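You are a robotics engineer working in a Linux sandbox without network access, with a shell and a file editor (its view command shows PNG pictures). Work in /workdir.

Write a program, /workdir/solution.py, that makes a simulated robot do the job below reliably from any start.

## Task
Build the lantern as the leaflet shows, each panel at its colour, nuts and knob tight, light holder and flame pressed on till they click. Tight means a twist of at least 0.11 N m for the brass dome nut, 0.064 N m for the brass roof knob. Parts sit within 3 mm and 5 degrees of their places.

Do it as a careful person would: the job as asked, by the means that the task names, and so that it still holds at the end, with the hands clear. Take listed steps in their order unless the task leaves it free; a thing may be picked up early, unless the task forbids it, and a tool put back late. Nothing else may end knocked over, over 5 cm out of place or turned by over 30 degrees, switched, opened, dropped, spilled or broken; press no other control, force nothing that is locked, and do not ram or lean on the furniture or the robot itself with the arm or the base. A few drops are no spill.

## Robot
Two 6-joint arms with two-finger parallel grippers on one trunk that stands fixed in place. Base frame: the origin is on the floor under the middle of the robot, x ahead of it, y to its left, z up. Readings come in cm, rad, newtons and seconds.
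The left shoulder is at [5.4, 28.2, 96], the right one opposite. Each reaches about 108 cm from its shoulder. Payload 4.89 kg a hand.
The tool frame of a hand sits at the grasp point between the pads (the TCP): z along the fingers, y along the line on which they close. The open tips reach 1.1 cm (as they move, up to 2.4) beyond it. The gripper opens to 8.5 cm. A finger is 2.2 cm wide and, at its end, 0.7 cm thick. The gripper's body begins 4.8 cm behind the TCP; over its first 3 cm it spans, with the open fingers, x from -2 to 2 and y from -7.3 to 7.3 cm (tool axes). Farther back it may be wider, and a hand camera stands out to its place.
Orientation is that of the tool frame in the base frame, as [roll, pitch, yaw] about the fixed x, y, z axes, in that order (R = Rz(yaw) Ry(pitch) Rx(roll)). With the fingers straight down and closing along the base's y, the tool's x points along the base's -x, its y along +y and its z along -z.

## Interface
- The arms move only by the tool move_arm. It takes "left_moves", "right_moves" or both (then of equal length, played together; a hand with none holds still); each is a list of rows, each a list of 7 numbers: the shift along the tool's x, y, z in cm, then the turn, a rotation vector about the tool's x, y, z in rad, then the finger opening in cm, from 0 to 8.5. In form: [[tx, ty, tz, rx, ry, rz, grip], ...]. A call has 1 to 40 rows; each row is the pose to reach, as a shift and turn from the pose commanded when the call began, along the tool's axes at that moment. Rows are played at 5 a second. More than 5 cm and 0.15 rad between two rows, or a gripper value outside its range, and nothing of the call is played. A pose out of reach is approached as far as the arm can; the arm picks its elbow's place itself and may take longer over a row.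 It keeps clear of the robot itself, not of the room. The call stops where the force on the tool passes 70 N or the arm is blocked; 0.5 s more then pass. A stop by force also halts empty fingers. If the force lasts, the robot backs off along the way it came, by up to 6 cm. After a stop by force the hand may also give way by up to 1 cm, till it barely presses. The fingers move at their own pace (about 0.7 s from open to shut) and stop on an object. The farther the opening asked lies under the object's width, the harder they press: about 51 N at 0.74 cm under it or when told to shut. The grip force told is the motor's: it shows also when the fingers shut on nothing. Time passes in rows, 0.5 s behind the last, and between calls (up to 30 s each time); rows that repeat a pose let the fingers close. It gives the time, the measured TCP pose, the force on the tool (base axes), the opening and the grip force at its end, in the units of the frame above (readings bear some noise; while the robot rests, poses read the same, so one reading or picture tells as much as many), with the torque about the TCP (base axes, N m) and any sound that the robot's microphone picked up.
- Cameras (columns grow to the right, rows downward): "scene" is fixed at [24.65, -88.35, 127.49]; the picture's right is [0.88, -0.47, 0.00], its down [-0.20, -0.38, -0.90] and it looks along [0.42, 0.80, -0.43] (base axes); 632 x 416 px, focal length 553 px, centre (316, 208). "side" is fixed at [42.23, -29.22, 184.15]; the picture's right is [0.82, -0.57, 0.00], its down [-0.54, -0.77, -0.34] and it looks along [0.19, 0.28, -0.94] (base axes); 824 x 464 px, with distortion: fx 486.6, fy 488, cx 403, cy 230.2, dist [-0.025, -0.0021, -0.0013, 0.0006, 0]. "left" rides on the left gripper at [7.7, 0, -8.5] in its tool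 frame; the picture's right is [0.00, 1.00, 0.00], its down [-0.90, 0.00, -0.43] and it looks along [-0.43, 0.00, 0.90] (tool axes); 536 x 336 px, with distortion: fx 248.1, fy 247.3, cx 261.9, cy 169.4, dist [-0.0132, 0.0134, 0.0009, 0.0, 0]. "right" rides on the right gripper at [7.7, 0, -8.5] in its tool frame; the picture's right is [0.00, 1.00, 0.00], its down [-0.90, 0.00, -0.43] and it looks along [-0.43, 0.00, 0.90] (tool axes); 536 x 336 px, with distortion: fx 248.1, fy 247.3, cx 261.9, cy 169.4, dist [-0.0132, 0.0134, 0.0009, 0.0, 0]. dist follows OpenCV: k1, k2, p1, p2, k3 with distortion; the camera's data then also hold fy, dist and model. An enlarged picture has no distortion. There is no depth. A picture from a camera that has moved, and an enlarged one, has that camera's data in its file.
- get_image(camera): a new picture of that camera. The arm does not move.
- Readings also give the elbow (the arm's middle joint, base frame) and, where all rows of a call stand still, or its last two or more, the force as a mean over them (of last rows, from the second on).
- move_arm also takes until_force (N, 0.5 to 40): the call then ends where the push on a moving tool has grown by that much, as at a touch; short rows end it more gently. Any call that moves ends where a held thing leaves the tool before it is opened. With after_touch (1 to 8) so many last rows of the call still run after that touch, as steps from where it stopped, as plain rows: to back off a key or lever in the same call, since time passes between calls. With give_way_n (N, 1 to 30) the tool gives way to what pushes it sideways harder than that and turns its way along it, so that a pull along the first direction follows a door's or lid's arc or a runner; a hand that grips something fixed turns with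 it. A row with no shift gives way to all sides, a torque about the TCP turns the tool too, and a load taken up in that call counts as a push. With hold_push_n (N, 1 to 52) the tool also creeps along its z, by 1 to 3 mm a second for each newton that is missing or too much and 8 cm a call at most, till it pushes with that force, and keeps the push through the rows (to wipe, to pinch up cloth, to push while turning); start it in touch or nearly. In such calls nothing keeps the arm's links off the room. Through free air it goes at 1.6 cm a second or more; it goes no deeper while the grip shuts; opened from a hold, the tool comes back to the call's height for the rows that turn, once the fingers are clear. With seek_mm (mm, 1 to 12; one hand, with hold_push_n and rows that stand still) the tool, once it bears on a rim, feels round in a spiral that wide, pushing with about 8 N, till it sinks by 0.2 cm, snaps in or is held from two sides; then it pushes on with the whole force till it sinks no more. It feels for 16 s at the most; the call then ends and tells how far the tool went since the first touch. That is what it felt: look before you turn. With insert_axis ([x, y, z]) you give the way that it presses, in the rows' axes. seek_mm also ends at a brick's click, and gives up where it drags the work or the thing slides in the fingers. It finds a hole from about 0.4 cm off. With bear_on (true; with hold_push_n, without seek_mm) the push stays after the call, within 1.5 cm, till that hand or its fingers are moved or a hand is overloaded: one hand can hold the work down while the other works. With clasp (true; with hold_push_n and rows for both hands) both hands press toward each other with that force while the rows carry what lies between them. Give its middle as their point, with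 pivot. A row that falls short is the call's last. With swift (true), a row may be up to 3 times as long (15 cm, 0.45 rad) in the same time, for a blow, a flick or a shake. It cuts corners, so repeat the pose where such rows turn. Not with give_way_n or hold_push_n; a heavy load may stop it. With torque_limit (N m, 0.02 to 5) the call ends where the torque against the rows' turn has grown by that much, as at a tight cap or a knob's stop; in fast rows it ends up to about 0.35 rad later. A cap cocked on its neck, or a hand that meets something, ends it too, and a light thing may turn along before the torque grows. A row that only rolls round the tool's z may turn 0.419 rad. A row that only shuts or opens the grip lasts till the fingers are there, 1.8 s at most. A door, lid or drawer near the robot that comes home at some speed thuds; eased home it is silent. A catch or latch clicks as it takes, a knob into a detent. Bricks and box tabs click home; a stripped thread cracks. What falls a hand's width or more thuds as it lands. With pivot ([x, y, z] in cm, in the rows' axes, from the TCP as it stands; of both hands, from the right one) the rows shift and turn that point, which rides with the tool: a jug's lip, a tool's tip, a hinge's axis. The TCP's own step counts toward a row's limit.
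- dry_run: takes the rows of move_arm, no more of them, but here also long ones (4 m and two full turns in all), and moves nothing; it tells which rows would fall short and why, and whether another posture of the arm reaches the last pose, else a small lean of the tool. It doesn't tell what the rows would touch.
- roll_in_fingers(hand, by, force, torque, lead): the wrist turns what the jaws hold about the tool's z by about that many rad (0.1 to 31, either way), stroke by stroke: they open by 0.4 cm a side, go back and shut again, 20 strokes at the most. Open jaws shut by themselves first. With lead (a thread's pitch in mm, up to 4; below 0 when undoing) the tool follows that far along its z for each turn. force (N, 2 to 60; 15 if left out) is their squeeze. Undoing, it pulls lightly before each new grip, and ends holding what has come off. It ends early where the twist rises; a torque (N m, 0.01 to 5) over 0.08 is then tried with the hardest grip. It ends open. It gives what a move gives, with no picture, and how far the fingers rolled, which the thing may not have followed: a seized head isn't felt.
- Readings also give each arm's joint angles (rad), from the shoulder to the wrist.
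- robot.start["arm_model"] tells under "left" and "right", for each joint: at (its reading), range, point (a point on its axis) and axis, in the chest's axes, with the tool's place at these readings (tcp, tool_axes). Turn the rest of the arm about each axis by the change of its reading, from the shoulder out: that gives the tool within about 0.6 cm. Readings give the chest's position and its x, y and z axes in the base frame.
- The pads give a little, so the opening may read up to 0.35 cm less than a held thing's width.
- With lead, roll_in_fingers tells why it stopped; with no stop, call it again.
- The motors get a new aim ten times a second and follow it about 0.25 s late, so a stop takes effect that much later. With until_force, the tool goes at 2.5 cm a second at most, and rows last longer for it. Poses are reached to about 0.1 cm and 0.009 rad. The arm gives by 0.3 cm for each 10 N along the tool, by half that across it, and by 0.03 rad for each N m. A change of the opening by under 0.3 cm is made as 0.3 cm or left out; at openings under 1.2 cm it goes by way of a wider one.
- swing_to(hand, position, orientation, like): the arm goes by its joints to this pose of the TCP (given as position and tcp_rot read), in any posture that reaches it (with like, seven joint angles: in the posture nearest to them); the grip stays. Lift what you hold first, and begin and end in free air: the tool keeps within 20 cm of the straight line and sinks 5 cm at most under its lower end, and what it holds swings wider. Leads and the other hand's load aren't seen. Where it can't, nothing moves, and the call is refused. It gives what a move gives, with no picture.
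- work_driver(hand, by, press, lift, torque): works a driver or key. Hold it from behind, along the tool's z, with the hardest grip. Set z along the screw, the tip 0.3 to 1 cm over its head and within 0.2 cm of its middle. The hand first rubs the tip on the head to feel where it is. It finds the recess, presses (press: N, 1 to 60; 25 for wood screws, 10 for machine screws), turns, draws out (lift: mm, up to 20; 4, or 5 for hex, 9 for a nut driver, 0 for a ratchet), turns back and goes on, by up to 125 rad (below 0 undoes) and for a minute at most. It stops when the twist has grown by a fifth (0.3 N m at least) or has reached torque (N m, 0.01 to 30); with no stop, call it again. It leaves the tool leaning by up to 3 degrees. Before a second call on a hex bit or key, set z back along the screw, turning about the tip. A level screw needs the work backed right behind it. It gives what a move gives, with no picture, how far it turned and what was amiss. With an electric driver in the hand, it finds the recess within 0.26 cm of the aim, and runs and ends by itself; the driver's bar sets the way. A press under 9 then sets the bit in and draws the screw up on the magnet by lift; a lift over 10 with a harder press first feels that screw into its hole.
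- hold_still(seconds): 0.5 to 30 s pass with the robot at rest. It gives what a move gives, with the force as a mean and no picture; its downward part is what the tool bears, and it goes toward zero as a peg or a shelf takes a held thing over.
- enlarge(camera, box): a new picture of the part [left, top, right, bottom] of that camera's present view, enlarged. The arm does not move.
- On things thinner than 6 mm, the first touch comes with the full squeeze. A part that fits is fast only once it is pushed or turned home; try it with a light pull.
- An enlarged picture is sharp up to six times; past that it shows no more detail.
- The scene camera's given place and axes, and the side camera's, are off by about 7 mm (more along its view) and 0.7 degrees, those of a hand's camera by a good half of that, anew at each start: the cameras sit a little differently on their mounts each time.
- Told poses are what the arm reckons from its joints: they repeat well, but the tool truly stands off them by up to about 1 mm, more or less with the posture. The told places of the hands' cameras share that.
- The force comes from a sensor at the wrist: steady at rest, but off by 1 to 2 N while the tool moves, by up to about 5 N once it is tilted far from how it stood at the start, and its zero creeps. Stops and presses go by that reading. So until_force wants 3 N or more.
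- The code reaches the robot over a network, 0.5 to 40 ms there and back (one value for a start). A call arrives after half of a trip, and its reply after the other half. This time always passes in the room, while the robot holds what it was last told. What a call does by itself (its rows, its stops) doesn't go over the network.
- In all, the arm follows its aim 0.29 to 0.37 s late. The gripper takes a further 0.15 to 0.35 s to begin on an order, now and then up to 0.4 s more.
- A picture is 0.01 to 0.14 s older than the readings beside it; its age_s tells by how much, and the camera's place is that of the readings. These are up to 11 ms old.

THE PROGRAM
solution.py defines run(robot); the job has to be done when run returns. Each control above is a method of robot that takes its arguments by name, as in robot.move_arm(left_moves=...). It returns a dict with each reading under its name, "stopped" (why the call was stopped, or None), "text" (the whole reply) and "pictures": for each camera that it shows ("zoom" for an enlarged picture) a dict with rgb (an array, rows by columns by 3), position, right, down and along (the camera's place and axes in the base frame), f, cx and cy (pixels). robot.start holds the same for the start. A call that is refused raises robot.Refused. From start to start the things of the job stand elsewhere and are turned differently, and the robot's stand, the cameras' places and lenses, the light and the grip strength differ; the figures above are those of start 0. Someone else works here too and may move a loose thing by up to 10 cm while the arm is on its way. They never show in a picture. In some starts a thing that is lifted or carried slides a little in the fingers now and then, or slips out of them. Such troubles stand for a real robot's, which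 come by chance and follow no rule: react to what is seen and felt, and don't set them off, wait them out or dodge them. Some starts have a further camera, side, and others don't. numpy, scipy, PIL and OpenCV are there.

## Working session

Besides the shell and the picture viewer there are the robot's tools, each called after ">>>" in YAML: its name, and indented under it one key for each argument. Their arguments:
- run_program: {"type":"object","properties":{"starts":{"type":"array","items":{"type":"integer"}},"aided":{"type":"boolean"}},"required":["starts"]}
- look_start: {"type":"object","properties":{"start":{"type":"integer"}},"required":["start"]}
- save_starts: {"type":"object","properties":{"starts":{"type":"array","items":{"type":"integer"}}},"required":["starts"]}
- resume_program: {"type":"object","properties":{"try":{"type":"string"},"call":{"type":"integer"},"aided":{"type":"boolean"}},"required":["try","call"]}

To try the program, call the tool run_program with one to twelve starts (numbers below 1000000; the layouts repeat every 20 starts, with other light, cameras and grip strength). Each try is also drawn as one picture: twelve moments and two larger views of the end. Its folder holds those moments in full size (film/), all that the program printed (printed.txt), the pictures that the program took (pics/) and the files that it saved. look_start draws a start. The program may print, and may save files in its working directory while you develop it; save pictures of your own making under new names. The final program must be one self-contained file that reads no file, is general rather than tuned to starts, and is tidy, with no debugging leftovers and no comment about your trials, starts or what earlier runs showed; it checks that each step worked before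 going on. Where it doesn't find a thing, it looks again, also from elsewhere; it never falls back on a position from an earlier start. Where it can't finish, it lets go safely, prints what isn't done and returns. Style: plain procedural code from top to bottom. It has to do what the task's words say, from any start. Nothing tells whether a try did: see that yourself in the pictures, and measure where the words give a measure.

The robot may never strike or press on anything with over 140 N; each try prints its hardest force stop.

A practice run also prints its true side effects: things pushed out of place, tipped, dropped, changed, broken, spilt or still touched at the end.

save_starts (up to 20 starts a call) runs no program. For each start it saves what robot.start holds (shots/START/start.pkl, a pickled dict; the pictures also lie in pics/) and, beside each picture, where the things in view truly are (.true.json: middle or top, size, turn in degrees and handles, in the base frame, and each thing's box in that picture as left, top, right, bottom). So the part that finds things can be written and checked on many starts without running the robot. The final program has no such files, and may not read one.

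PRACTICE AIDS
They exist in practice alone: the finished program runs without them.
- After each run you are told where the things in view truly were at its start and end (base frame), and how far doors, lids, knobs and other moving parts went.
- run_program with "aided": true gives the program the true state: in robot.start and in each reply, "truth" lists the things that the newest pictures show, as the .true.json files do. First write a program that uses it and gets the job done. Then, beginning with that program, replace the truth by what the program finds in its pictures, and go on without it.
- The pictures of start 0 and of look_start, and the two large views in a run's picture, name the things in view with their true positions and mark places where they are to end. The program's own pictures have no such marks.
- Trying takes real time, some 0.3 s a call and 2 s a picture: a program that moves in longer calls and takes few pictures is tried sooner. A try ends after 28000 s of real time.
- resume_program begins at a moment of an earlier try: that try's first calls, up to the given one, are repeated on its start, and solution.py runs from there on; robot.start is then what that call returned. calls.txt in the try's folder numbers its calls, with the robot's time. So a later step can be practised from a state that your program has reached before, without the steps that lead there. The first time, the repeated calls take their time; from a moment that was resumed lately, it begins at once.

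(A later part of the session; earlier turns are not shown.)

```bash
cd /workdir && sed -n 330,640p src/handle.py
```

```text
        grips += [(2 * tilt + 0.3 * abs(near[2] - floor), frame(centre, R) @ tips_at((0, 0, 0), bearing(across) + a, 0, 8.5)) for a in (QUARTER, -QUARTER)]
    return grips


def side_grips(kind, T):
    """Ways to grip a part on its side: leaning over its head to stand it up, or else just to move it."""
    (width, along, slack), tilt, yaw = SIDE_GRIPS[kind], np.arccos(T[2, 2]), bearing(-T[:3, 2])
    P = frame(R=rz(yaw + np.pi) @ rot([0, tilt, 0]))
    P = frame(middle(kind, T) - middle(kind, P)) @ P
    best, p = np.clip(tilt - MOST_LEAN - slack, 0, 0.6), apply(P, along * UP)
    p[2] = max(lowest(kind, P) + 0.12, p[2] - 1.8)
    skews = (0, 0.15, -0.15) + (0.4, -0.4, 0.7, -0.7) * (kind in LOOK_ALIKES)
    return [(2 * abs(skew) + 0.2 * abs(lean - best) + 1.2 * (tilt - lean > MOST_LEAN + slack + 0.01 or camera < 0 and kind != 'post'), P,
             tips_at(p + 1.1 * abs(np.sin(lean)) * UP, yaw + skew + np.pi * (camera < 0), camera * lean, width), width)
            for lean in {best, 0.0, 0.7, -0.6} for skew in skews for camera in (1, -1)]


def ways_to_grip(kind, T):
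    """The ways to close the fingers on a part at rest: (cost, the part's pose, the tool's pose, the width gripped)."""
    if kind in SIDES:
        by_faces = [(cost, T, T @ G, 0.3) for cost, G in face_grips()] if abs(T[2, 0]) < 0.92 else []
        return by_faces + [(cost + 2, T, G, PANEL_WIDTH) for cost, G in edge_grips(kind, T) if abs(T[2, 0]) > 0.85]
    if T[2, 2] < 0.85 and kind in SIDE_GRIPS:
        return side_grips(kind, T) + (side_grips(kind, turned_over(kind, T)) if kind == 'post' and T[2, 2] < 0.15 else [])
    width, height = GRIPS[kind]
    if kind == 'frame':
        return [(0.0, T, T @ tips_at(5.1 * level(a) + height * UP, a + b, 0, width), width) for a in SIDES.values() for b in (QUARTER, -QUARTER)]
    yaws = SIDES.values() if kind in ('post', 'roof') else np.arange(24) * np.pi / 12
    return [(abs(lean), T, T @ tips_at((height + 0.9 * abs(lean)) * UP, a, lean, width), width) for a in yaws for lean in (0, 0.4, -0.4, 0.75, -0.75)]


def is_ready(hand, H, goals):
    """Whether a part that sits in this hand at H can be brought straight to one of the goals."""
    return hand == 'right' and H[2, 2] < -0.95 and any(reachable(hand, T @ inv(H)) for T in goals)


def detour(hand, kind, H, width, goals):
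    """The cost of the handling that is still needed with a part that sits in this hand at H."""
    if is_ready(hand, H, goals):
        return 0.1 * min(abs(posture(hand, T @ inv(H))[2]) for T in goals)
    if kind in SIDES:
        giving = apply(inv(H), filled(hand_boxes(width)))
        return 1.5 if hand == 'left' and all(hand_gap(G, 2.4, giving) > 0.3 for _, G in face_grips()[:2]) else 3.5
    return 1.5 + 0.3 * (hand == 'left')


def way_out(G):
    """The direction from which the fingers come: from above, unless they close aslant."""
    return UP if abs(G[2, 1]) < 0.05 else -G[:3, 2]


def choose_grip(kind, T, views, goals):
    """The grip that leaves most room and least work. Returns the hand, the part's pose, the tool's, the width and the opening."""
    floor, tall = lowest(kind, T), obstacles()
    rooms = [room(view, vec(*middle(kind, T)[:2], floor + 0.6), size_of(kind) + 4, (kind, T)) for view in views]
    options = [(cost + detour(hand, kind, inv(G) @ P, width, goals) + 0.05 * abs(posture(hand, G)[2]) + 0.5 * max(0, G[:3, 2] @ OUTWARD[hand])
                + sum(norm(G - other) < 1.0 for other in S['failed']), hand, P, G, width)
               for cost, P, G, width in ways_to_grip(kind, T) for hand in OTHER if G[2, 2] < 0.05 and reachable(hand, G, frame(3 * way_out(G)) @ G)]
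    least, best = np.inf, None
    for cost, hand, P, G, width in sorted(options, key=lambda option: option[0]):
        for spare in (1.4, 0.7) if cost < least else ():
            gap = min(8.5, width + spare)
            free = min(clearance(hand, frame(d * way_out(G)) @ G, gap, tall) for d in (0, 3, 7, 11))
            tips = apply(G, filled(hand_boxes(gap)[:2]))
            tips = tips[tips[:, 2] < floor + 1.8]
            bare = np.mean([np.clip(distance(tips).min(), -0.7, 0.7) for distance in rooms]) if len(tips) else 0.7
            total = cost + 0.4 * (1.4 - spare) + 0.7 - bare + 1.5 * max(0, 0.8 - free)
            if free > 0.05 and total < least:
                least, best = total, (hand, P, G, width, gap)
    if best is None:
        raise Trouble('the %s lies where no hand can take it' % kind)
    return best


# ---------------------------------------------------------------- taking, handing over and putting down

def close_on(hand, kind, T, G, width):
    """Shuts the fingers on the part at T. The hand is near G, and the pads draw the part in line with them."""
    set_fingers(hand, width - 0.14 if kind == 'light' else 8.2 if width == PANEL_WIDTH else 0.0)      # the tea light's shell is thin
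    if abs(opening(hand) - width) > 0.27:
        raise Trouble('the fingers did not close on the %s' % kind)
    miss, H, tips = inv(tcp(hand)) @ G, inv(G) @ T, frame(tip_reach(width) * UP)
    H = tips @ frame(R=rot(np.arcsin(H[1, 2]) * unit(np.cross((0, 1, 0), H[:3, 2])))) @ inv(tips) @ H
    S['held', hand] = kind, frame(miss[:3, 3] * (1, 0, 1), rot(rotvec(miss[:3, :3]) * (0, 1, 0))) @ H
    S['width', hand] = opening(hand)


def straddle(hand, kind, T):
    """Rubs the lower fingertip along the top toward a flat panel, which spreads the jaws, and lays the other one down beyond it.

    Returns the poses of the panel and the tool.
    """
    start = S['aim', hand]
    side = np.sign(start[2, 1])
    across, tilt = level(bearing(side * start[:3, 1])), np.arcsin(abs(start[2, 1]))
    tip = frame(apply(start, (0, -4.25 * side, tip_reach(8.5))))

    def slid(distance, turn):
        return frame(distance * across) @ shifted(tip, np.r_[0, 0, 0, turn * np.cross(UP, across)]) @ inv(tip) @ start

    go(hand, slid(0.8, 0), step=0.2)
    play(hand, [slid(0.8, 0)] * 8 + [slid(0.8 + 1.3 * t, tilt * np.clip(1.6 * t - 0.5, 0, 1)) for t in np.linspace(0, 1, 26)],
         hold_push_n=max(1.0, 6 + force(hand)[2]))
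    G = tcp(hand)
    return frame(((G[:3, 3] - middle(kind, T)) @ across) * across) @ T, G


def take(kind, T, views, goals):
    """Grips a part that was just measured, with whichever hand suits, and lifts it a little."""
    strike_off(kind, T)
    S['last'] = T
    hand, T, G, width, gap = choose_grip(kind, T, views, goals)
    S['failed'].append(G)
    out, pads = way_out(G), apply(G, np.concatenate(hand_boxes(gap)[:2]))
    rest = 0.8 + (apply(T, corners_of(kind)) @ out).max() - (pads @ out).min()
    travel(hand, frame(rest * out) @ G, grip=gap)
    sight = [look(hand, apply(G, (0, 0, 2)), min(size_of(kind), 5) + 1)]
    share, now = measure(kind, T, sight, FIRM)
    if share < 0.25 or norm(now[:3, 3] - T[:3, 3]) > 0.5:
        raise Trouble('the %s is no longer where it was seen' % kind)
    now = measure(kind, now, views + sight * 2, FIRM, (0.2, 0.15, 0.08, 0.05))[1]
    deeper = 0.45 if pads[:, 2].min() < lowest(kind, T) + 0.15 and kind != 'frame' else 0.0      # then the tips feel for the top
    T, G = (frame(middle(kind, now) - middle(kind, T)) @ M for M in (T, G))
    settle(hand, frame(rest * out) @ G, 0.06)
    short = lower(hand, (S['aim', hand] - G)[:3, 3] @ out + deeper, 3.0, 0.2 if deeper else 0.35, -out)
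    if short > deeper + min(0.15 + 0.15 * len(S['failed']), 0.7):
        raise Trouble('something is in the way of the fingers at the %s' % kind)
    if deeper:
        go(hand, raised(S['aim', hand], 0.08))
    if width == PANEL_WIDTH:
        T, G = straddle(hand, kind, T)
    close_on(hand, kind, T, G, width)
    if lower(hand, 3.0, 4.0 if kind in LOOK_ALIKES else 25.0, 0.5, UP) > 1.5:
        let_go(hand)
        raise Trouble('the %s is stuck' % kind)
    S['failed'].pop()


def check_hold(hand, least=0.3):
    """Measures how the load sits in the fingers now; it may have slid down or tipped in them."""
    kind, H = S['held', hand]
    if opening(hand) < S['width', hand] - 0.25:
        raise Trouble('the %s slipped out of the fingers' % part_with(hand))
    view = look(hand, middle(kind, tcp(hand) @ H), size_of(kind) + 1.0, past_load=False)
    pivot, fall = frame((0, 0, 1.2)), -tcp(hand)[2, :3] * (1, 0, 1)

    def refit(slide, tip, spread, reaches, bonus):
        def sits(x):
            return shifted(pivot, x) @ frame(R=rot([0, tip, 0])) @ inv(pivot) @ frame(slide * fall) @ H

        x, share = fit(MODELS[kind], lambda x, view: inv(eye(view)) @ view['tool'] @ sits(x), spread, [view], reaches)
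        return share + bonus, share, sits(x)

    slides = np.arange(0, min(3.0, size_of(kind)), 0.7)
    tries = [refit(0, 0, (0.06, 0.04, 0.04, 0.005, 0.012, 0.02), COARSE[3:], 0.1)]
    if tries[0][1] < 0.85:
        tries += [refit(slide, 0, (0.2, 0.04, 0.5, 0.005, 0.03, 0.02), COARSE[1:], 0) for slide in slides]
    if max(share for _, share, _ in tries) < 0.55:
        tries += [refit(slide, tip, (0.3, 0.04, 0.5, 0.005, 0.15, 0.02), COARSE[1:], -0.05) for slide in slides[::2] for tip in (0, 0.15, -0.15)]
    _, share, now = max(tries, key=lambda t: t[0])
    if share < least:
        raise Trouble('the %s does not sit in the fingers as it should' % kind)
    S['held', hand] = kind, now if share > 0.3 else H
    return S['held', hand][1]


def bring(hand, T, least=0.3):
    """Carries the load to 2.5 over the pose T, looking how it sits. Returns the tool pose that would put it at T."""
    travel(hand, above(hand, T @ inv(S['held', hand][1])))
    travel(hand, raised(T @ inv(check_hold(hand, least)), 2.5))
    G = T @ inv(check_hold(hand, least))
    go(hand, raised(G, 2.5))
    return G


def ways_to_set_down(kind, H):
    """Costs and orientations of the tool that stand the load up, or else lay it down with its head to the robot."""
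    angle = np.arctan2(H[0, 2], -H[2, 2])
    upright, flat = (np.clip(a, -MOST_LEAN, MOST_LEAN) for a in (-angle, np.copysign(QUARTER, angle) - angle))
    leans = [(0.0, -angle)] * int(abs(angle) < MOST_LEAN or kind == 'post') + [(4.0, flat)]
    if kind in SIDE_GRIPS and MOST_LEAN < abs(angle) < MOST_LEAN + SIDE_GRIPS[kind][2] + 0.12:
        leans.append((0.3, upright))
    turns = [(cost, down((0, 0, 0), yaw, lean)) for cost, lean in leans for yaw in np.arange(-np.pi, np.pi, np.pi / 10)]
    return [(cost + (G @ H)[0, 2] * (cost > 1) + 0.1 * abs(bearing(-G[:3, 0])), G) for cost, G in turns]


def free_place(hand):
    """A pose in which the load rests on a bare piece of top that the right hand can get at."""
    (kind, H), tall, best = S['held', hand], obstacles(), (np.inf, None)
    for place in SPACES[hand]:
        centre = vec(*lookout(hand, place)[:2, 3], TRAY)
        distance = room(survey(hand, lookout(hand, place)), centre, 30)
        spots = ground(centre, 16, 1.0, TRAY).reshape(-1, 3)
        spots = spots[(spots[:, 0] > S['leaflet'][0] - 30.5) & (distance(spots) > 1.0)]
        options = []
        for cost, G in ways_to_set_down(kind, H) if len(spots) else ():
            G = frame(-vec(*middle(kind, G @ H)[:2], lowest(kind, G @ H))) @ G
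            load, body = apply(G @ H, filled([corners_of(kind)])), apply(G, filled(hand_boxes(opening(hand) + 1.2)))
            bare = np.min([distance(spots + (*xy, 0)) - margin for points, margin in ((load, 3.5), (body[body[:, 2] < 3.5], 0.8))
                           for xy in np.unique(np.round(points[:, :2]), axis=0)], 0)
            options += [(cost + 1.5 * max(0, -b) - 0.2 * min(b, 2) + 0.02 * norm(p - centre), frame(p) @ G, p) for p, b in zip(spots, bare)]
        for cost, G, p in sorted(options, key=lambda option: option[0]):
            if cost > best[0]:
                break
            if reachable(hand, G, raised(G, 10), spare=1.0) and reachable('right', down(p + 11 * UP), spare=2.5) and \
                    np.linalg.norm((tall - p)[:, :2], axis=1).min() > 5 and clearance(hand, raised(G, 1), opening(hand) + 1.2, tall) > 1.0:
                best = cost, G @ H
        if best[0] < 1.0:
            break
    if best[1] is None:
        raise Trouble('there is no free place to put the %s' % kind)
    return best[1]


def set_down(hand):
    """Puts the load on a free place, upright if the grip allows."""
    kind = S['held', hand][0]
    check_hold(hand, 0)
    bring(hand, free_place(hand), 0)
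    lower(hand, 5.0, 3.0, 0.25)
    let_go(hand)
    go(hand, raised(S['aim', hand] @ frame((0, 0, -5.0 if kind == 'post' else -3.5)), 0.5))


def meeting(giver, goals):
    """Where the other hand can take over a panel. Returns the panel's pose, the grip on it and tool poses to see its faces from."""
    (kind, H), taker, tall = S['held', giver], OTHER[giver], obstacles()
    giving = apply(inv(H), filled(hand_boxes(opening(giver) + 0.5)))
    grips = sorted(((cost + detour(taker, kind, inv(G), 0.3, goals) + sum(norm(G - other) < 1.0 for other in S['failed']), G)
                    for cost, G in face_grips() if hand_gap(G, 2.4, giving) > 0.3), key=lambda grip: grip[0])
    swings = [np.zeros(3)] + [a * level(b) for a in (0.3, 0.6, 0.9) for b in np.arange(8) * np.pi / 4]
    places = [(0.03 * back + 0.04 * up, vec(S['leaflet'][0] - back, S['base'][1, 3] + 14.5, skyline() + up)) for back in (19, 23, 27) for up in (2, 5, 9)]
    options = []
    for cost, grip in grips[:4]:
        for swing in swings:
            for yaw in np.arange(12) * np.pi / 6:
                P = frame(R=rot(swing)) @ down((0, 0, 0), yaw) @ inv(grip)
                gives, takes = (P @ inv(H))[:3, 2], (P @ grip)[:3, 2]
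                strain = 1.5 * norm(swing) + 2 * max(0, gives[2] + 0.4) + (gives - takes) @ OUTWARD[giver] - 0.3 * gives[0]
                options += [(cost + strain + extra, frame(p - middle(kind, P)) @ P, grip) for extra, p in places]
    for _, P, grip in sorted(options, key=lambda option: option[0]):
        own, G = [P @ inv(H) @ frame((0, 0, -d)) for d in (0, 10)], P @ grip
        if not (reachable(giver, *own, spare=1.0) and reachable(taker, G, G @ frame((0, 0, -7)), spare=1.0)):
            continue
        other = apply(P, giving)
        sights = [V for V in (G @ frame((0, 0, -7), rz(a)) for a in (QUARTER, -QUARTER))
                  if V[:3, 0] @ own[0][:3, 2] > -0.5 and reachable(taker, V) and abs(posture(taker, V)[2] - posture(taker, G)[2]) < 2
                  and clearance(taker, V, 2.4, other) > 1.5]
        if sights and min(clearance(giver, M, opening(giver), tall) for M in own) > 2 and min(clearance(taker, M, 2.4, tall) for M in [G] + sights) > 2:
            return P, grip, sights
    raise Trouble('the hands cannot meet to pass the %s panel' % kind)


def hand_over(giver, goals):
    """Passes a panel to the other hand. If it turns out to be the other way round, that is only noted."""
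    kind, H, taker = S['held', giver][0], check_hold(giver, 0), OTHER[giver]
    T, grip, sights = meeting(giver, goals)
    near = T @ grip @ frame((0, 0, -7))
    aside = frame(22 * OUTWARD[taker]) @ near
    S['failed'].append(grip)
    travel(giver, T @ inv(H))
    travel(taker, aside, grip=2.4, alone=False)
    T, views = tcp(giver) @ check_hold(giver, 0), []
    try:
        go(taker, near)
        for V in sights + [near]:
            go(taker, V)
            views.append(look(taker, middle(kind, T), 7.5))
            views[-1]['fingers'] += [apply(inv(eye(views[-1])) @ tcp(giver), piece) for piece in finger_shapes(opening(giver))]
        share, T = max((measure(kind, raised(T, -slide), views, LOOSE, COARSE) for slide in (0, 1, 2)), key=lambda m: m[0])
        if share < 0.35:
            raise Trouble('the %s panel is not in the %s hand as it should be' % (kind, giver))
        S['held', giver] = kind, inv(tcp(giver)) @ by_strip(kind, T, views)
        if norm(tcp(giver) @ S['held', giver][1] - T) < 0.1:
            go(taker, T @ grip @ frame((0, 0, -5.5)))
            if lower(taker, 5.5, way=(T @ grip)[:3, 2]) > 1.0:
                raise Trouble('something is in the way of the fingers at the %s panel' % kind)
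            close_on(taker, kind, T, T @ grip, 0.3)
            let_go(giver, 2.0)
        S['failed'].pop()
    finally:
        if S['held', taker]:
            go(giver, S['aim', giver] @ frame((0, 0, -10)))
            park(giver)
        else:
            set_fingers(taker, 2.4)
            go(taker, near, aside)


def carrier():
    return next((hand for hand in OTHER if S['held', hand]), None)


def fetch(kind, goals):
    """Gets a part into the right hand so that it can be brought to one of the goals. Now and then, after trouble, it is gripped anew."""
    anew = S['attempt'] % 3 == 0 and carrier()
    for _ in range(8):
        hand = carrier()
        if not hand:
            take(kind, *locate(kind), goals)
        elif is_ready(hand, S['held', hand][1], goals) and not anew:
            return
        elif kind in SIDES:
            hand_over(hand, goals)
        else:
            set_down(hand)
        anew = False
    raise Trouble('the %s does not come to sit right in the hand' % kind)
```

```bash
cd /workdir && cat src/steps.py
```

```text
# ---------------------------------------------------------------- the lantern

def on_base(z, xy=(0, 0, 0), yaw=0.0):
    return S['base'] @ frame(xy + z * UP, rz(yaw))


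def post_place(a, z=BASE_FLOOR):
    """Pose of the post that is turned by a on the base, so that its grooves face its neighbours."""
    return on_base(z, rz(a) @ (-5, 5, 0), a)


def all_round(T, turns):
    return [T @ M for M in standing(turns)]


def record(kind, T):
    S['done'].append((kind, inv(S['base']) @ T))
    S['built'] += [apply(inv(S['base']) @ T, piece) for piece in pieces_of(kind)]


def sight(wanted):
    """Measures things on the lantern, given as (kind, expected pose), from opposite sides. Gives None for what is not there."""
    targets = [(apply(T, POST_HEIGHT * UP), 2.2) if kind == 'post' else (middle(kind, T), size_of(kind) + 0.8) for kind, T in wanted]
    over = np.mean([point for point, _ in targets], 0)
    ahead = bearing(over - S['shoulder', 'right'])
    views = []
    for yaw in sorted((ahead + 1.4, ahead - 1.7), key=lambda a: abs(wrap(a - bearing(-S['aim', 'right'][:3, 0])))):
        travel('right', above('right', raised(down(over, yaw), 6)), grip=None if S['held', 'right'] else 8.5)
        views.append([look('right', point, radius) for point, radius in targets])
    found = []
    for (kind, T), pair in zip(wanted, zip(*views)):
        share, T = measure(kind, T, list(pair), FIRM if kind != 'post' else (0.3, 0.3, 0.15, 0.004, 0.004, 0.08))
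        found.append(None if share < 0.27 else by_notches(T, pair) if kind == 'post' else T)
    return found


def refined(*wanted):
    """The poses of things on the lantern: as they are seen, or else as they are expected."""
    return [T if P is None else P for (_, T), P in zip(wanted, sight(wanted))]


def rod_tops(corners):
    return [T[:3, 3] for T in refined(*[('rod', on_base(ROD_TOP, c)) for c in corners])]


def landmark():
    """The part that shows best where the lantern stands, and its height."""
    return ('top', POST_TOP) if any(kind == 'frame' for kind, _ in S['done']) else ('base', 0.0)


def find_lantern():
    """Measures anew where the lantern stands. Returns how far it has moved."""
    (kind, z), before = landmark(), S['base']
    T, = sight([(kind, on_base(z))])
    if T is None:
        quality, T, _ = examine(kind, on_base(z), 11)
        T, = refined((kind, T if quality > 0.75 else on_base(z)))
    yaw = bearing(before[:3, 0])
    S['base'] = frame(vec(*T[:2, 3], before[2, 3]), rz(yaw + wrap(bearing(T[:3, 0]) - yaw, QUARTER)))
    return max(norm(apply(S['base'], c) - apply(before, c)) for c in CORNERS)


def seems_unmoved():
    kind, z = landmark()
    share, T = measure(kind, on_base(z), [look('right', on_base(z)[:3, 3], 10)], FIRM)
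    return share > 0.27 and norm((T - on_base(z))[:2, 3]) < 0.3


def was_left_at(T):
    """Whether the part in question last left the fingers about over T."""
    return S['last'] is not None and not carrier() and norm((S['last'] - T)[:2, 3]) < 4


def is_there(kind, T, leeway=0.33):
    """Looks whether the part that last left the fingers sits at T."""
    P = sight([(kind, T)])[0] if was_left_at(T) else None
    if P is None:
        return False
    miss = middle(kind, P) - middle(kind, T)
    square = kind not in ('post', 'frame', 'roof') or abs(wrap(bearing(P[:3, 0]) - bearing(T[:3, 0]))) < 0.3
    return square and norm(miss[:2]) < 0.45 and abs(miss[2]) < leeway and P[2, 2] > 0.997


def handiest(poses, width):
    """Of these tool poses, the one that leaves the right hand and its wrist the most room."""
    tall = obstacles()
    poses = [G for G in poses if reachable('right', G)]
    if not poses:
        raise Trouble('the hand cannot get to the place on the lantern')
    return min(poses, key=lambda G: abs(posture('right', G)[2]) - 0.3 * posture('right', G)[0] - 3 * min(clearance('right', G, width, tall), 2.5))


def hover(goals):
    """Brings the load to whichever of these poses, just over its seat, suits the hand best. Returns the tool's pose."""
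    kind, H = S['held', 'right'][0], check_hold('right')
    G = handiest([T @ inv(H) for T in goals], opening('right') + 1.2)
    travel('right', above('right', G))
    if kind != 'frame' and not seems_unmoved() and find_lantern() > 0.3:
        raise Trouble('the lantern has been moved')
    G = bring('right', G @ H)
    short = lower('right', 2.5)
    return raised(G, short + 0.4) if short > 0.2 else G


def enter(G, depth, push=3.0):
    """Lowers the load from G by depth. Where it lands on a rim, it pecks at places further and further round."""
    kind, H = S['held', 'right']
    spread, twist = (0.5 if kind in SIDES else 1, 1, 1), 0.015 * (kind in ('frame', 'roof', *SIDES))
    for k in range(25):
        there = G @ H @ frame(0.06 * k ** 0.5 * level(2.4 * k) * spread, rz(twist * wrap(k, 3))) @ inv(H)
        go('right', at_height(S['aim', 'right'], G[2, 3]), there)
        settle('right', there)
        if lower('right', S['aim', 'right'][2, 3] - G[2, 3] + depth, push, 0.12) < 0.2:
            return
    raise Trouble('the %s does not go in' % kind)


def seat(T, inward=0.0):
    """Lowers the load until it rests, which should be at the height of T. If it stops short, it is wiggled."""
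    kind, H = S['held', 'right']

    def left():
        return (tcp('right') @ H)[2, 3] - T[2, 3]

    if left() > 2.0:
        lower('right', left() - 1.5, 8.0, 0.45)
    towards = inward * unit((S['base'][:3, 3] - tcp('right')[:3, 3]) * (1, 1, 0) + 1e-9)
    for twist in (0.0, 0.04, -0.08, 0.04):
        play('right', [shifted(S['aim', 'right'], np.r_[towards + 0.1 * UP, 0, 0, twist * (kind == 'post')])] * 2)
        lower('right', left() + 0.6, 5.0, 0.15)
        if left() < 0.25:
            break
    if left() > 1.0 + 0.25 * np.ptp(corners_of(kind)[:, 2]):
        raise Trouble('the %s does not go down to its place' % kind)


def leave(kind, T):
    let_go('right')
    if not is_there(kind, T):
        raise Trouble('the %s does not sit at its place' % kind)


def press(T, width, pushes, turns=4):
    """Presses on the point T with the fingertips, harder and harder, till it clicks. Returns how far above T they end."""
    G = handiest([P @ tips_at((0, 0, 0), 0, 0, width) for P in all_round(T, turns)], width)
    travel('right', raised(G, 4.0), grip=width)
    settle('right', raised(G, 4.0))
    high = lower('right', S['aim', 'right'][2, 3] - G[2, 3] + 0.6, 5.0, 0.2) - 0.6
    for push in pushes:
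        if high > -0.4 and not S['clicked']:
            yielding = frame(0.015 * force('right') * (1, 1, 0)) @ S['aim', 'right']
            play('right', [yielding] * 10, hold_push_n=push)
    high = tcp('right')[2, 3] - G[2, 3]
    ease('right')
    go('right', raised(S['aim', 'right'], 2.0))
    return high


def click_home(kind, T, top, width):
    high = press(raised(T, top), width, (12, 22, 32, 42, 52))
    if not (S['clicked'] and abs(high) < 0.6):
        S['clicked'] = False
        raise Trouble('the %s does not click home' % kind)
    record(kind, T)


def put_holder():
    if not (S['clicked'] or is_there('holder', on_base(BASE_FLOOR + 0.1))):
        find_lantern()
        goals = all_round(on_base(2.8), 24)
        fetch('holder', goals)
        enter(hover(goals), 0.75, 10.0)
        lower('right', 0.8, 4.0, 0.15)
        let_go('right')
    click_home('holder', on_base(BASE_FLOOR), 0.3, 1.3)


def draw_near():
    """Slides the lantern, by the holder, as far as it takes for the right hand to reach over all four rods."""
    tops = [down(on_base(ROD_TOP + 13.5, c)[:3, 3]) for c in CORNERS]
    way = next((d for d in np.arange(0, 9, 0.5) if all(posture('right', frame((-d, 0, 0)) @ T)[0] > 0.7 for T in tops)), 9)
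    if way > 0.5:
        width, height = GRIPS['holder']
        G = handiest([on_base(BASE_FLOOR) @ tips_at(height * UP, a, 0, width) for a in SIDES.values()], width + 1.2)
        travel('right', raised(G, 2.0), grip=width + 1.2)
        if lower('right', 2.0) > 0.3:
            raise Trouble('something is in the way of the fingers at the holder')
        set_fingers('right', 0.0)
        go('right', frame((-way, 0, 0)) @ S['aim', 'right'], step=0.4)
        S['base'] = frame((-way, 0, 0)) @ S['base']
        set_fingers('right', width + 1.2)
        find_lantern()


def put_light():
    if not is_there('light', on_base(2.3)):
        goals = all_round(raised(flatten(*refined(('holder', on_base(BASE_FLOOR)))), 1.8), 24)
        fetch('light', goals)
        enter(hover(goals), 0.95)
        lower('right', 0.9, 4.0, 0.15)
        leave('light', on_base(2.3))
    record('light', on_base(2.3))


def put_flame():
    T = flatten(*refined(('light', on_base(2.3))))
    if not (S['clicked'] or is_there('flame', on_base(4.85))):
        goals = all_round(raised(T, 3.45), 24)
        fetch('flame', goals)
        enter(hover(goals), 0.85, 10.0)
        lower('right', 0.7, 4.0, 0.15)
        let_go('right')
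    click_home('flame', frame(vec(*T[:2, 3], on_base(4.68)[2, 3]), S['base'][:3, :3]), 2.05, 0.7)


def put_post(a):
    if not is_there('post', post_place(a)):
        goals = [frame(rod_tops([rz(a) @ (-5, 5, 0)])[0] + 0.4 * UP, post_place(a)[:3, :3])]
        fetch('post', goals)
        enter(hover(goals), 1.2)
        seat(post_place(a), 0.05)
        leave('post', post_place(a))
    record('post', post_place(a))


def put_panel(colour):
    a = SIDES[colour]
    place = on_base(BASE_FLOOR, 5 * level(a), a)
    if not was_left_at(place):
        posts = refined(('post', post_place(a - QUARTER)), ('post', post_place(a + np.pi)))
        ends = apply(posts[0], (0.85, 0, POST_HEIGHT)), apply(posts[1], (0, -0.85, POST_HEIGHT))
        goals = [frame((ends[0] + ends[1]) / 2 + 0.4 * UP, rz(bearing(ends[0] - ends[1]) - QUARTER))]
        fetch(colour, goals)
        enter(hover(goals), 1.2)
        seat(place)
        let_go('right')
    elif not is_there(colour, place, 0.6):
        S['last'] = frame(4.5 * level(bearing(place[:3, 0]))) @ place
        raise Trouble('the %s panel is not in its grooves' % colour)
    if abs(press(raised(place, PANEL_HEIGHT), 0.0, (10,), 2)) > 0.33:
        S['last'] = frame(4.5 * level(bearing(place[:3, 0]))) @ place
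        raise Trouble('the %s panel does not sit at its place' % colour)
    record(colour, place)


def square_posts():
    """Turns back any post that the panels have twisted, holding it by the strip of its top that is outside them."""
    for _ in range(3):
        find_lantern()
        posts = zip(SIDES.values(), refined(*[('post', post_place(a)) for a in SIDES.values()]))
        twisted = [(a, T) for a, T in posts if abs(wrap(bearing(T[:3, 0]) - bearing(post_place(a)[:3, 0]), QUARTER)) > 0.045]
        if not twisted:
            return
        for a, T in twisted:
            square = frame(T[:3, 3], post_place(a)[:3, :3])
            G = handiest([square @ tips_at((*xy, POST_HEIGHT - 1.0), yaw + b, 0, 2.2)
                          for xy, yaw in (((0, 1.55), QUARTER), ((-1.55, 0), 0)) for b in (0, np.pi)], 3.0)
            travel('right', raised(G, 3.5), grip=3.0)
            settle('right', raised(G, 3.5))
            if lower('right', 3.5) < 0.3:
                set_fingers('right', 2.0)
                set_fingers('right', 3.0)


def put_frame():
    if not is_there('frame', on_base(POST_TOP)):
        tops = np.array(rod_tops(CORNERS))
        arms = (tops - tops.mean(0)) @ (1, 1j, 0) / (np.array(CORNERS) @ (1, 1j, 0))
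        goals = all_round(frame(tops.mean(0) + 0.4 * UP, rz(np.angle(arms.mean()))), 4)
        fetch('frame', goals)
        enter(hover(goals), 1.2)
        seat(on_base(POST_TOP))
        leave('frame', on_base(POST_TOP))
    record('frame', on_base(POST_TOP))


def screw_on(kind, T, top, torque):
    """Sets a nut or knob on the thread that ends at top, and turns it down to T until it is tight."""
    width, height = GRIPS[kind]
    seated = frame(vec(*top[:2], T[2, 3])) @ tips_at((height + 0.05) * UP, 0, 0, width)
    if is_there(kind, raised(T, 0.25), 0.5):
        G = handiest([shifted(seated, (0, 0, 0.25, 0, 0, a)) for a in np.arange(12) * np.pi / 6], width + 1.2)
        travel('right', raised(G, 2.5), grip=width + 1.2)
        lower('right', 2.5)
    else:
        goals = all_round(frame(top + 0.4 * UP), 12)
        fetch(kind, goals)
        settle('right', hover(goals))
        lower('right', 1.6, 3.0, 0.1)
        part_with('right')
    for _ in range(7):
        before = tcp('right')
        reply = note(S['robot'].roll_in_fingers(hand='right', by=13, force=15, torque=torque, lead=0.8))
        S['aim', 'right'], S['grip', 'right'] = tcp('right'), opening('right')
        if reply['stopped']:
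            break
        lower('right', tcp('right')[2, 3] - max(before[2, 3] - 0.16, seated[2, 3]), 3.0, 0.1)
        settle('right', before)
    if 'torque asked for' not in (reply['stopped'] or '') or not is_there(kind, T):
        raise Trouble('the %s does not go tight' % kind)
    record(kind, T)


def put_nut(corner):
    screw_on('nut', on_base(FRAME_TOP, corner), rod_tops([corner])[0], 0.16)


def put_roof():
    if not is_there('roof', on_base(ROOF_FOOT)):
        goals = all_round(raised(flatten(*refined(('frame', on_base(POST_TOP)))), 1.4), 4)
        fetch('roof', goals)
        enter(hover(goals), 0.95)
        seat(on_base(ROOF_FOOT))
        leave('roof', on_base(ROOF_FOOT))
    record('roof', on_base(ROOF_FOOT))


def put_knob():
    screw_on('knob', on_base(ROOF_FOOT + 3.96), refined(('roof', on_base(ROOF_FOOT)))[0][:3, 3] + 4.85 * UP, 0.1)


# ---------------------------------------------------------------- the job

def back_off():
    """Opens empty fingers and lifts the hands. If both are empty, the lantern is measured anew, as it may have been pushed."""
    for hand in ('right', 'left'):
        if not S['held', hand] and S['grip', hand] < opening(hand) + 0.1:
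            let_go(hand)
        go(hand, above(hand, S['aim', hand]))
    if 'leaflet' in S and not carrier():
        find_lantern()


def persist(step, *arguments):
    """Does a step. When it goes wrong, the hands back off and it begins again from where things now are."""
    S.update(last=None, failed=[], clicked=False)
    troubles = []
    while len(troubles) < 12 and sum('not to be found' in trouble for trouble in troubles) < 2:
        S['attempt'] = len(troubles)
        try:
            if troubles:
                back_off()
            return step(*arguments)
        except (Trouble, S['robot'].Refused) as trouble:
            troubles.append(str(trouble))
    raise Trouble(troubles[-1])


def get_bearings():
    S['base'] = calibrate('right', 'base')
    S['leaflet'] = S['base'][:3, 3] + (14.5, 0, 0)
    take_stock(survey(*lookouts('roof')[0]), ['roof'])
    calibrate('left', 'post')
    take_stock(survey(*lookouts('post')[0]), ['post', *SIDES])


def stand_clear():
    """Puts down whatever a hand still holds, and takes both hands away from the lantern."""
    if carrier() and S['width', carrier()] > 8:
        hand_over(carrier(), [])
    if carrier():
        set_down(carrier())
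    park('left')
    park('right')


JOB = [('finding the base', get_bearings), ('light holder', put_holder), ('drawing the base near', draw_near),
       ('tea light', put_light), ('flame', put_flame),
       *[('post', put_post, a) for a in (-QUARTER, np.pi, 0.0, QUARTER)],
       *[(colour + ' panel', put_panel, colour) for colour in ('green', 'pink', 'yellow', 'blue')],
       ('squaring the posts', square_posts), ('top frame', put_frame),
       *[('nut', put_nut, CORNERS[k]) for k in (0, 3, 1, 2)], ('roof', put_roof), ('knob', put_knob)]


def run(robot):
    begin(robot)
    for number, (_, step, *arguments) in enumerate(JOB):
        try:
            persist(step, *arguments)
        except Trouble as trouble:
            print('Stopped: %s. Not done: %s.' % (trouble, ', '.join(name for name, *_ in JOB[number:])))
            break
    else:
        print('The lantern is built.')
    try:
        persist(stand_clear)
    except Trouble as trouble:
        print('The hands could not be taken away: %s.' % trouble)
```

```bash
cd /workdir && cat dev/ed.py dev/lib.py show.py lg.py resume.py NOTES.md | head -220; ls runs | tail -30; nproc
```

```text
def sub(f,a,b,n=1):
    p='/workdir/'+(f if '/' in f else 'src/%s.py'%f); s=open(p).read()
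    assert s.count(a)>=1,('missing',f,a[:70])
    assert n==0 or s.count(a)==n,('count',s.count(a),a[:70])
    open(p,'w').write(s.replace(a,b))
def redo(f,start,end,b):
    p='/workdir/'+(f if '/' in f else 'src/%s.py'%f); s=open(p).read()
    i=s.index(start); j=s.index(end,i+1) if end else len(s)
    open(p,'w').write(s[:i]+b+s[j:])
import json,glob,os,pickle,sys
from scipy.optimize import least_squares
for _f in os.environ.get('PARTS','core motion vision parts detect').split():
    exec(open(f'/workdir/src/{_f}.py').read())
np.set_printoptions(suppress=True,linewidth=180,precision=3)
for c in ('left','right','scene','side'): S['fix',c]=np.eye(4); S['grey',c]=np.float32([4.9,-.04,.01])
exec(open('/workdir/dev/picmap.py').read())
def load(run,n,cam):
    f=picfile(run,n) if run>'006' else glob.glob(f'/workdir/runs/{run}*/pics/{n:03d}_*.png')[0]
    p=json.load(open(f[:-4]+'.json')); p['rgb']=cv2.imread(f)[:,:,::-1].copy()
    return as_view(cam,p)
def draw(view,model,T,up=1):
    im=np.ascontiguousarray(cv2.resize(view['rgb'],None,fx=up,fy=up,interpolation=cv2.INTER_CUBIC).clip(0,255).astype('u1'))
    hands=[apply(inv(T),c) for c in view.get('fingers',[])]
    for name,pieces,covers in model:
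        P,N=outline(view,pieces,covers+hands,T)
        for u in (to_pixels(view,apply(T,P))+.5)*up-.5:
            cv2.circle(im,(int(round(u[0]*16)),int(round(u[1]*16))),10,(0,255,255),-1,cv2.LINE_AA,4)
    return im
def sheet(ims,out='/tmp/a.png',cols=3):
    H=max(i.shape[0] for i in ims);W=max(i.shape[1] for i in ims)
    M=np.zeros((H*((len(ims)+cols-1)//cols),W*cols,3),'u1')
    for k,i in enumerate(ims): M[k//cols*H:k//cols*H+i.shape[0],k%cols*W:k%cols*W+i.shape[1]]=i
    cv2.imwrite(out,M[:,:,::-1])
def geofit(build,g0,views,place,gs,reaches=(.25,.15,.1,.06,.05)):
    """joint fit of geometry and pose: build(g)->model, place(g,view)->T"""
    g=np.array(g0,float); g0=g.copy()
    for reach in reaches:
        obs=[]
        for v in views:
            T=place(g,v)
            for k,(name,pieces,covers) in enumerate(build(g)):
                P,N=outline(v,pieces,covers,T)
                if len(P)<3: continue
                q=apply(T,P);uv=to_pixels(v,q);sc=v['f']/np.median(q[:,2])
                o,s=edge_offsets(v,name,uv,N,max(3,reach*sc)); m=s>0.04
                obs.append((v,k,(uv+N*o[:,None])[m],sc))
        def res(g):
            M=build(g); out=[]
            for v,k,e,sc in obs:
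                T=place(g,v); d=[]
                for p in M[k][1]:
                    uv=to_pixels(v,apply(T,p)); pg=uv[hull(uv)]; ed=np.roll(pg,-1,0)-pg
                    n=np.c_[ed[:,1],-ed[:,0]]/(np.linalg.norm(ed,axis=1)[:,None]+1e-9)
                    d.append((e@n.T-(pg*n).sum(1)).max(1))
                out.append(np.min(d,0)/sc/0.02)
            return np.concatenate(out+[(g-g0)/gs])
        r=least_squares(res,g,loss='cauchy',f_scale=max(.5,reach/.1),diff_step=None,max_nfev=15); g=r.x
    print('inl',np.mean(np.abs(r.fun)<1.25).round(2),'med',(np.median(np.abs(r.fun))*.2).round(3),'mm')
    return g
def views(run,s):
    V=pickle.load(open(glob.glob(f'/workdir/runs/{run}_start{s}/views.pkl')[0],'rb'))
    for k,l in V.items():
        if k!='truth':
            for v in l: v['rgb']=v['rgb'].astype('f4')
    if 'survey' in V: S['grey','right']=table_grey(V['survey']); S['grey','left']=table_grey(V['lsurvey'])
    return V
def true(V,n,k=None):
    l=[frame([*t['centre'][:2],t['foot_top_z'][0]],rz(np.radians(t['yaw']+90))) for t in V['truth'] if n in t['name']]
    return l if k is None else l[k]
def ck(run,name='prep'):
    S.update(pickle.load(open(glob.glob(f'/workdir/runs/{run}*/ck_{name}.pkl')[0],'rb')))
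def lv(run,n,cam='right',w=8.5):
    v=load(run,n,cam); v['tool']=v['told']@inv(S['mount',cam])
    v['fingers']=[apply(inv(eye(v))@v['tool'],p) for p in finger_shapes(w)]; return v
def crop(im,c,r,out=400):
    return cv2.warpAffine(im,np.array([[out/2/r,0,out/2-c[0]*out/2/r],[0,out/2/r,out/2-c[1]*out/2/r]]),(out,out),flags=cv2.INTER_CUBIC)
"""show.py run fit# ... : overlays of these fits -> /tmp/a.png"""
import sys,glob,cv2,numpy as np,os
exec(open('/workdir/dev/picmap.py').read())
d=glob.glob('/workdir/runs/'+sys.argv[1]+'*')[0]; T=[]
for a in sys.argv[2:]:
    if a[0]=='p': f=picfile(sys.argv[1],int(a[1:]))
    else: f=glob.glob(d+'/f%03d_*.jpg'%int(a))[0]
    im=cv2.imread(f)
    for k in range(max(1,im.shape[1]//530)):
        t=np.zeros((330,536,3),'u1'); c=im[:330,k*(im.shape[1]//max(1,im.shape[1]//530)):][:,:536]; t[:c.shape[0],:c.shape[1]]=c
        cv2.putText(t,os.path.basename(f)[:-4],(3,16),0,.55,(0,255,255),1); T.append(t)
C=min(3,len(T)); T+=[T[0]*0]*(-len(T)%C)
M=np.vstack([np.hstack(T[i:i+C]) for i in range(0,len(T),C)]); s=float(os.environ.get('Z',.8))
cv2.imwrite('/tmp/a.png',cv2.resize(M,None,fx=s,fy=s,interpolation=cv2.INTER_AREA))
"""lg.py RUN [from to] [pattern]: condensed log"""
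import sys,glob,re
for d in sorted(glob.glob('/workdir/runs/'+sys.argv[1]+'*'),key=lambda d:int(d.split('start')[-1])):
    if '_' in sys.argv[1] and not d.endswith(sys.argv[1]): continue
    try: L=open(d+'/log.txt').read().split('\n')
    except: continue
    if len(sys.argv)>3:
        for l in L:
            m=re.match(r' *(\d+) +[\d.]+ ',l)
            if m and int(sys.argv[2])<=int(m[1])<=int(sys.argv[3]) and (re.search(sys.argv[4],l) if len(sys.argv)>4 else not re.search(r' fit #|check_hold (right|left)$| (hover|sight|enter|seat|seems_unmoved|press|find_lantern)$| is_there \w+$',l)):
                l=re.sub(r' +',' ',l).replace("{'until_force': ",'{u').replace('stopped in row ','s').replace('[ ','[').replace(' ]',']')
                print(l[:230])
    else:
        ck=[l for l in L if 'CHECKPOINT' in l]
        print(d.split('/')[-1],'last:',re.sub(' +',' ',ck[-1]) if ck else None)
        seen=set()
        for l in L:
            if '!!' in l or 'Error' in l or 'GAVE' in l:
                k=(l.split()[0],l.split('!!')[-1].split(' ',2)[-1])
                if k not in seen: seen.add(k); print('    ',re.sub(' +',' ',l)[:150])
"""resume.py RUN_startK checkpoint 'python code' -> builds solution.py that restores the checkpoint; prints the call number"""
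import sys,glob,zlib,base64,pickle,subprocess
d=glob.glob('/workdir/runs/'+sys.argv[1]+'*')[0]
raw=open(f'{d}/ck_{sys.argv[2]}.pkl','rb').read(); S=pickle.loads(raw)
for h in('left','right'):
    v=S['lens',h]; S['lens',h]={k:(x[:,:,:1].astype('u1')*0 if k=='rgb' else x) for k,x in v.items()}
blob=base64.b64encode(zlib.compress(pickle.dumps(S))).decode()
open('/tmp/resume_main.py','w').write(open('/workdir/dev/m3.py').read()+"\n\ndef main(robot):\n    restore(robot,'%s')\n"%blob+''.join('    '+l+'\n' for l in sys.argv[3].split('\n')))
subprocess.run(['/workdir/build.sh','/tmp/resume_main.py']); print('try',d.split('/')[-1],'call',S['calls'])
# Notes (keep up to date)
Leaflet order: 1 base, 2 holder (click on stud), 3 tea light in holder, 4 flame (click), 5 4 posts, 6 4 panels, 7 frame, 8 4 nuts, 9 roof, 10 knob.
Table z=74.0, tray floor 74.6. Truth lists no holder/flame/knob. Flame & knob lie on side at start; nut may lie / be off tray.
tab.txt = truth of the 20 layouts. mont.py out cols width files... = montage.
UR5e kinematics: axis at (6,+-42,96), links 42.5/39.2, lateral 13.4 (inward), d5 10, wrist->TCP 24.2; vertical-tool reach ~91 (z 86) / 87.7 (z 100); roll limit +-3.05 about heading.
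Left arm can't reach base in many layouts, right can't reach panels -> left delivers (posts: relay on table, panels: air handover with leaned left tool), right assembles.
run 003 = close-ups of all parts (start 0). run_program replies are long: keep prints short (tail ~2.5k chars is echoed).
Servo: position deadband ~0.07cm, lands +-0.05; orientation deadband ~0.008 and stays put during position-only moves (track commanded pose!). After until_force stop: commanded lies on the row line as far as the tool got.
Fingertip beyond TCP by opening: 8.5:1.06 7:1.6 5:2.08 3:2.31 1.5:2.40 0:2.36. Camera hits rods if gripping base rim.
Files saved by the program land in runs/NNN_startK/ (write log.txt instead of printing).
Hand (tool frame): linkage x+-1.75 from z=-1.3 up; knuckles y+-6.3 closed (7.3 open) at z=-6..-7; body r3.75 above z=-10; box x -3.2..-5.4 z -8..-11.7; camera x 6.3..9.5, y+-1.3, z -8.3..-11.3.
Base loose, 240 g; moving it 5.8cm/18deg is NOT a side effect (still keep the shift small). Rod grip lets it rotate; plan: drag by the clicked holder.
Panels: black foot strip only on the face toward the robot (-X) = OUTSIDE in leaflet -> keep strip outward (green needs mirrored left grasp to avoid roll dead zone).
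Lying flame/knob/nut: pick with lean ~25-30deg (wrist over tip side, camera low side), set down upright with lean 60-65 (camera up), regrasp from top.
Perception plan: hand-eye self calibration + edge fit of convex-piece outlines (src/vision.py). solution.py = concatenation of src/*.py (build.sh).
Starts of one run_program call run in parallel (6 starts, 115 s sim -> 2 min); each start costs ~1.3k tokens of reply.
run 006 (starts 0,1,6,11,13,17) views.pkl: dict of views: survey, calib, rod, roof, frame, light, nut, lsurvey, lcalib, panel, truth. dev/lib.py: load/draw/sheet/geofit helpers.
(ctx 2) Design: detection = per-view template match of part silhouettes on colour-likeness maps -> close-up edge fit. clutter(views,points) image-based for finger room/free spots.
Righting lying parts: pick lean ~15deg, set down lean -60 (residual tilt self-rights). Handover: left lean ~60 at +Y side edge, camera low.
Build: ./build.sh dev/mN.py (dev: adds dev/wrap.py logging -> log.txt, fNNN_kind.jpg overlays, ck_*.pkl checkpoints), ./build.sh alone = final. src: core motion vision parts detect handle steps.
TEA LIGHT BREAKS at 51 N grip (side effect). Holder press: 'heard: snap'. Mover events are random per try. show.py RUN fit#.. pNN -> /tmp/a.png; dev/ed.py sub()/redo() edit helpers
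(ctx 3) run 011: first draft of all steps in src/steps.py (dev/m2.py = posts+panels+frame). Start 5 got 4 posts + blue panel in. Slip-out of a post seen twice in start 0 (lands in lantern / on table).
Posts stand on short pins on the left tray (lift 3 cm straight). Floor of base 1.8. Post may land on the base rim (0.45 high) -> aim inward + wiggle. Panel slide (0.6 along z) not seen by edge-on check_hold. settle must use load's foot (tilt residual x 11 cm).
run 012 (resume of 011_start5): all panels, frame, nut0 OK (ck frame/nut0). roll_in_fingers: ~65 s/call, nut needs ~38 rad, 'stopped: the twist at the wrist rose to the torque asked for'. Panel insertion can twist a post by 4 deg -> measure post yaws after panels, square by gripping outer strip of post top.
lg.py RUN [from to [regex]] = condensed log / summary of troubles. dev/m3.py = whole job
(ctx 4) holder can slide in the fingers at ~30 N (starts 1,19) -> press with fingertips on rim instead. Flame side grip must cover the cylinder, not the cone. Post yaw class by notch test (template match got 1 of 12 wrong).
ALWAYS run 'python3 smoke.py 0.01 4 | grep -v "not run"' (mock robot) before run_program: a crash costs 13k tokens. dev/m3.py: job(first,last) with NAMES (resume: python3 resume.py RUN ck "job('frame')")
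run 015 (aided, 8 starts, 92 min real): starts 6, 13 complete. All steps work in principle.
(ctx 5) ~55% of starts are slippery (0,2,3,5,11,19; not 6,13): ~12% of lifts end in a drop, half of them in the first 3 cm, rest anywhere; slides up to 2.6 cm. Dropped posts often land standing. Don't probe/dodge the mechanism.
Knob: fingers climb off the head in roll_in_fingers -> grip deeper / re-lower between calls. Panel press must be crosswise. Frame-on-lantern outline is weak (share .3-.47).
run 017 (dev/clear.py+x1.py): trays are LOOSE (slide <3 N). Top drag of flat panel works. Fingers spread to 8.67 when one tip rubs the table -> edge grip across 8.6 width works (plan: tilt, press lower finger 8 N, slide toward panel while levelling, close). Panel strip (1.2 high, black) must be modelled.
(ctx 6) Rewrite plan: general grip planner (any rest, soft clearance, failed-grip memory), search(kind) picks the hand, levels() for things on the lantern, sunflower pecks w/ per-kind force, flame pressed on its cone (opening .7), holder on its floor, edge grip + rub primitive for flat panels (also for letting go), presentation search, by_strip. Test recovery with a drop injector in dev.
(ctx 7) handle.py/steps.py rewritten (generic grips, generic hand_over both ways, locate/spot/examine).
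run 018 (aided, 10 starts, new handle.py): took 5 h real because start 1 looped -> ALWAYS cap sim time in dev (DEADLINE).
014_start19
014_start2
014_start3
014_start4
014_start5
014_start6
015_start0
015_start1
015_start11
015_start13
015_start19
015_start2
015_start3
015_start6
016_start13
016_start4
016_start6
017_start10
017_start13
017_start4
018_start1
018_start10
018_start12
018_start14
018_start17
018_start18
018_start4
018_start7
018_start8
018_start9
2
```

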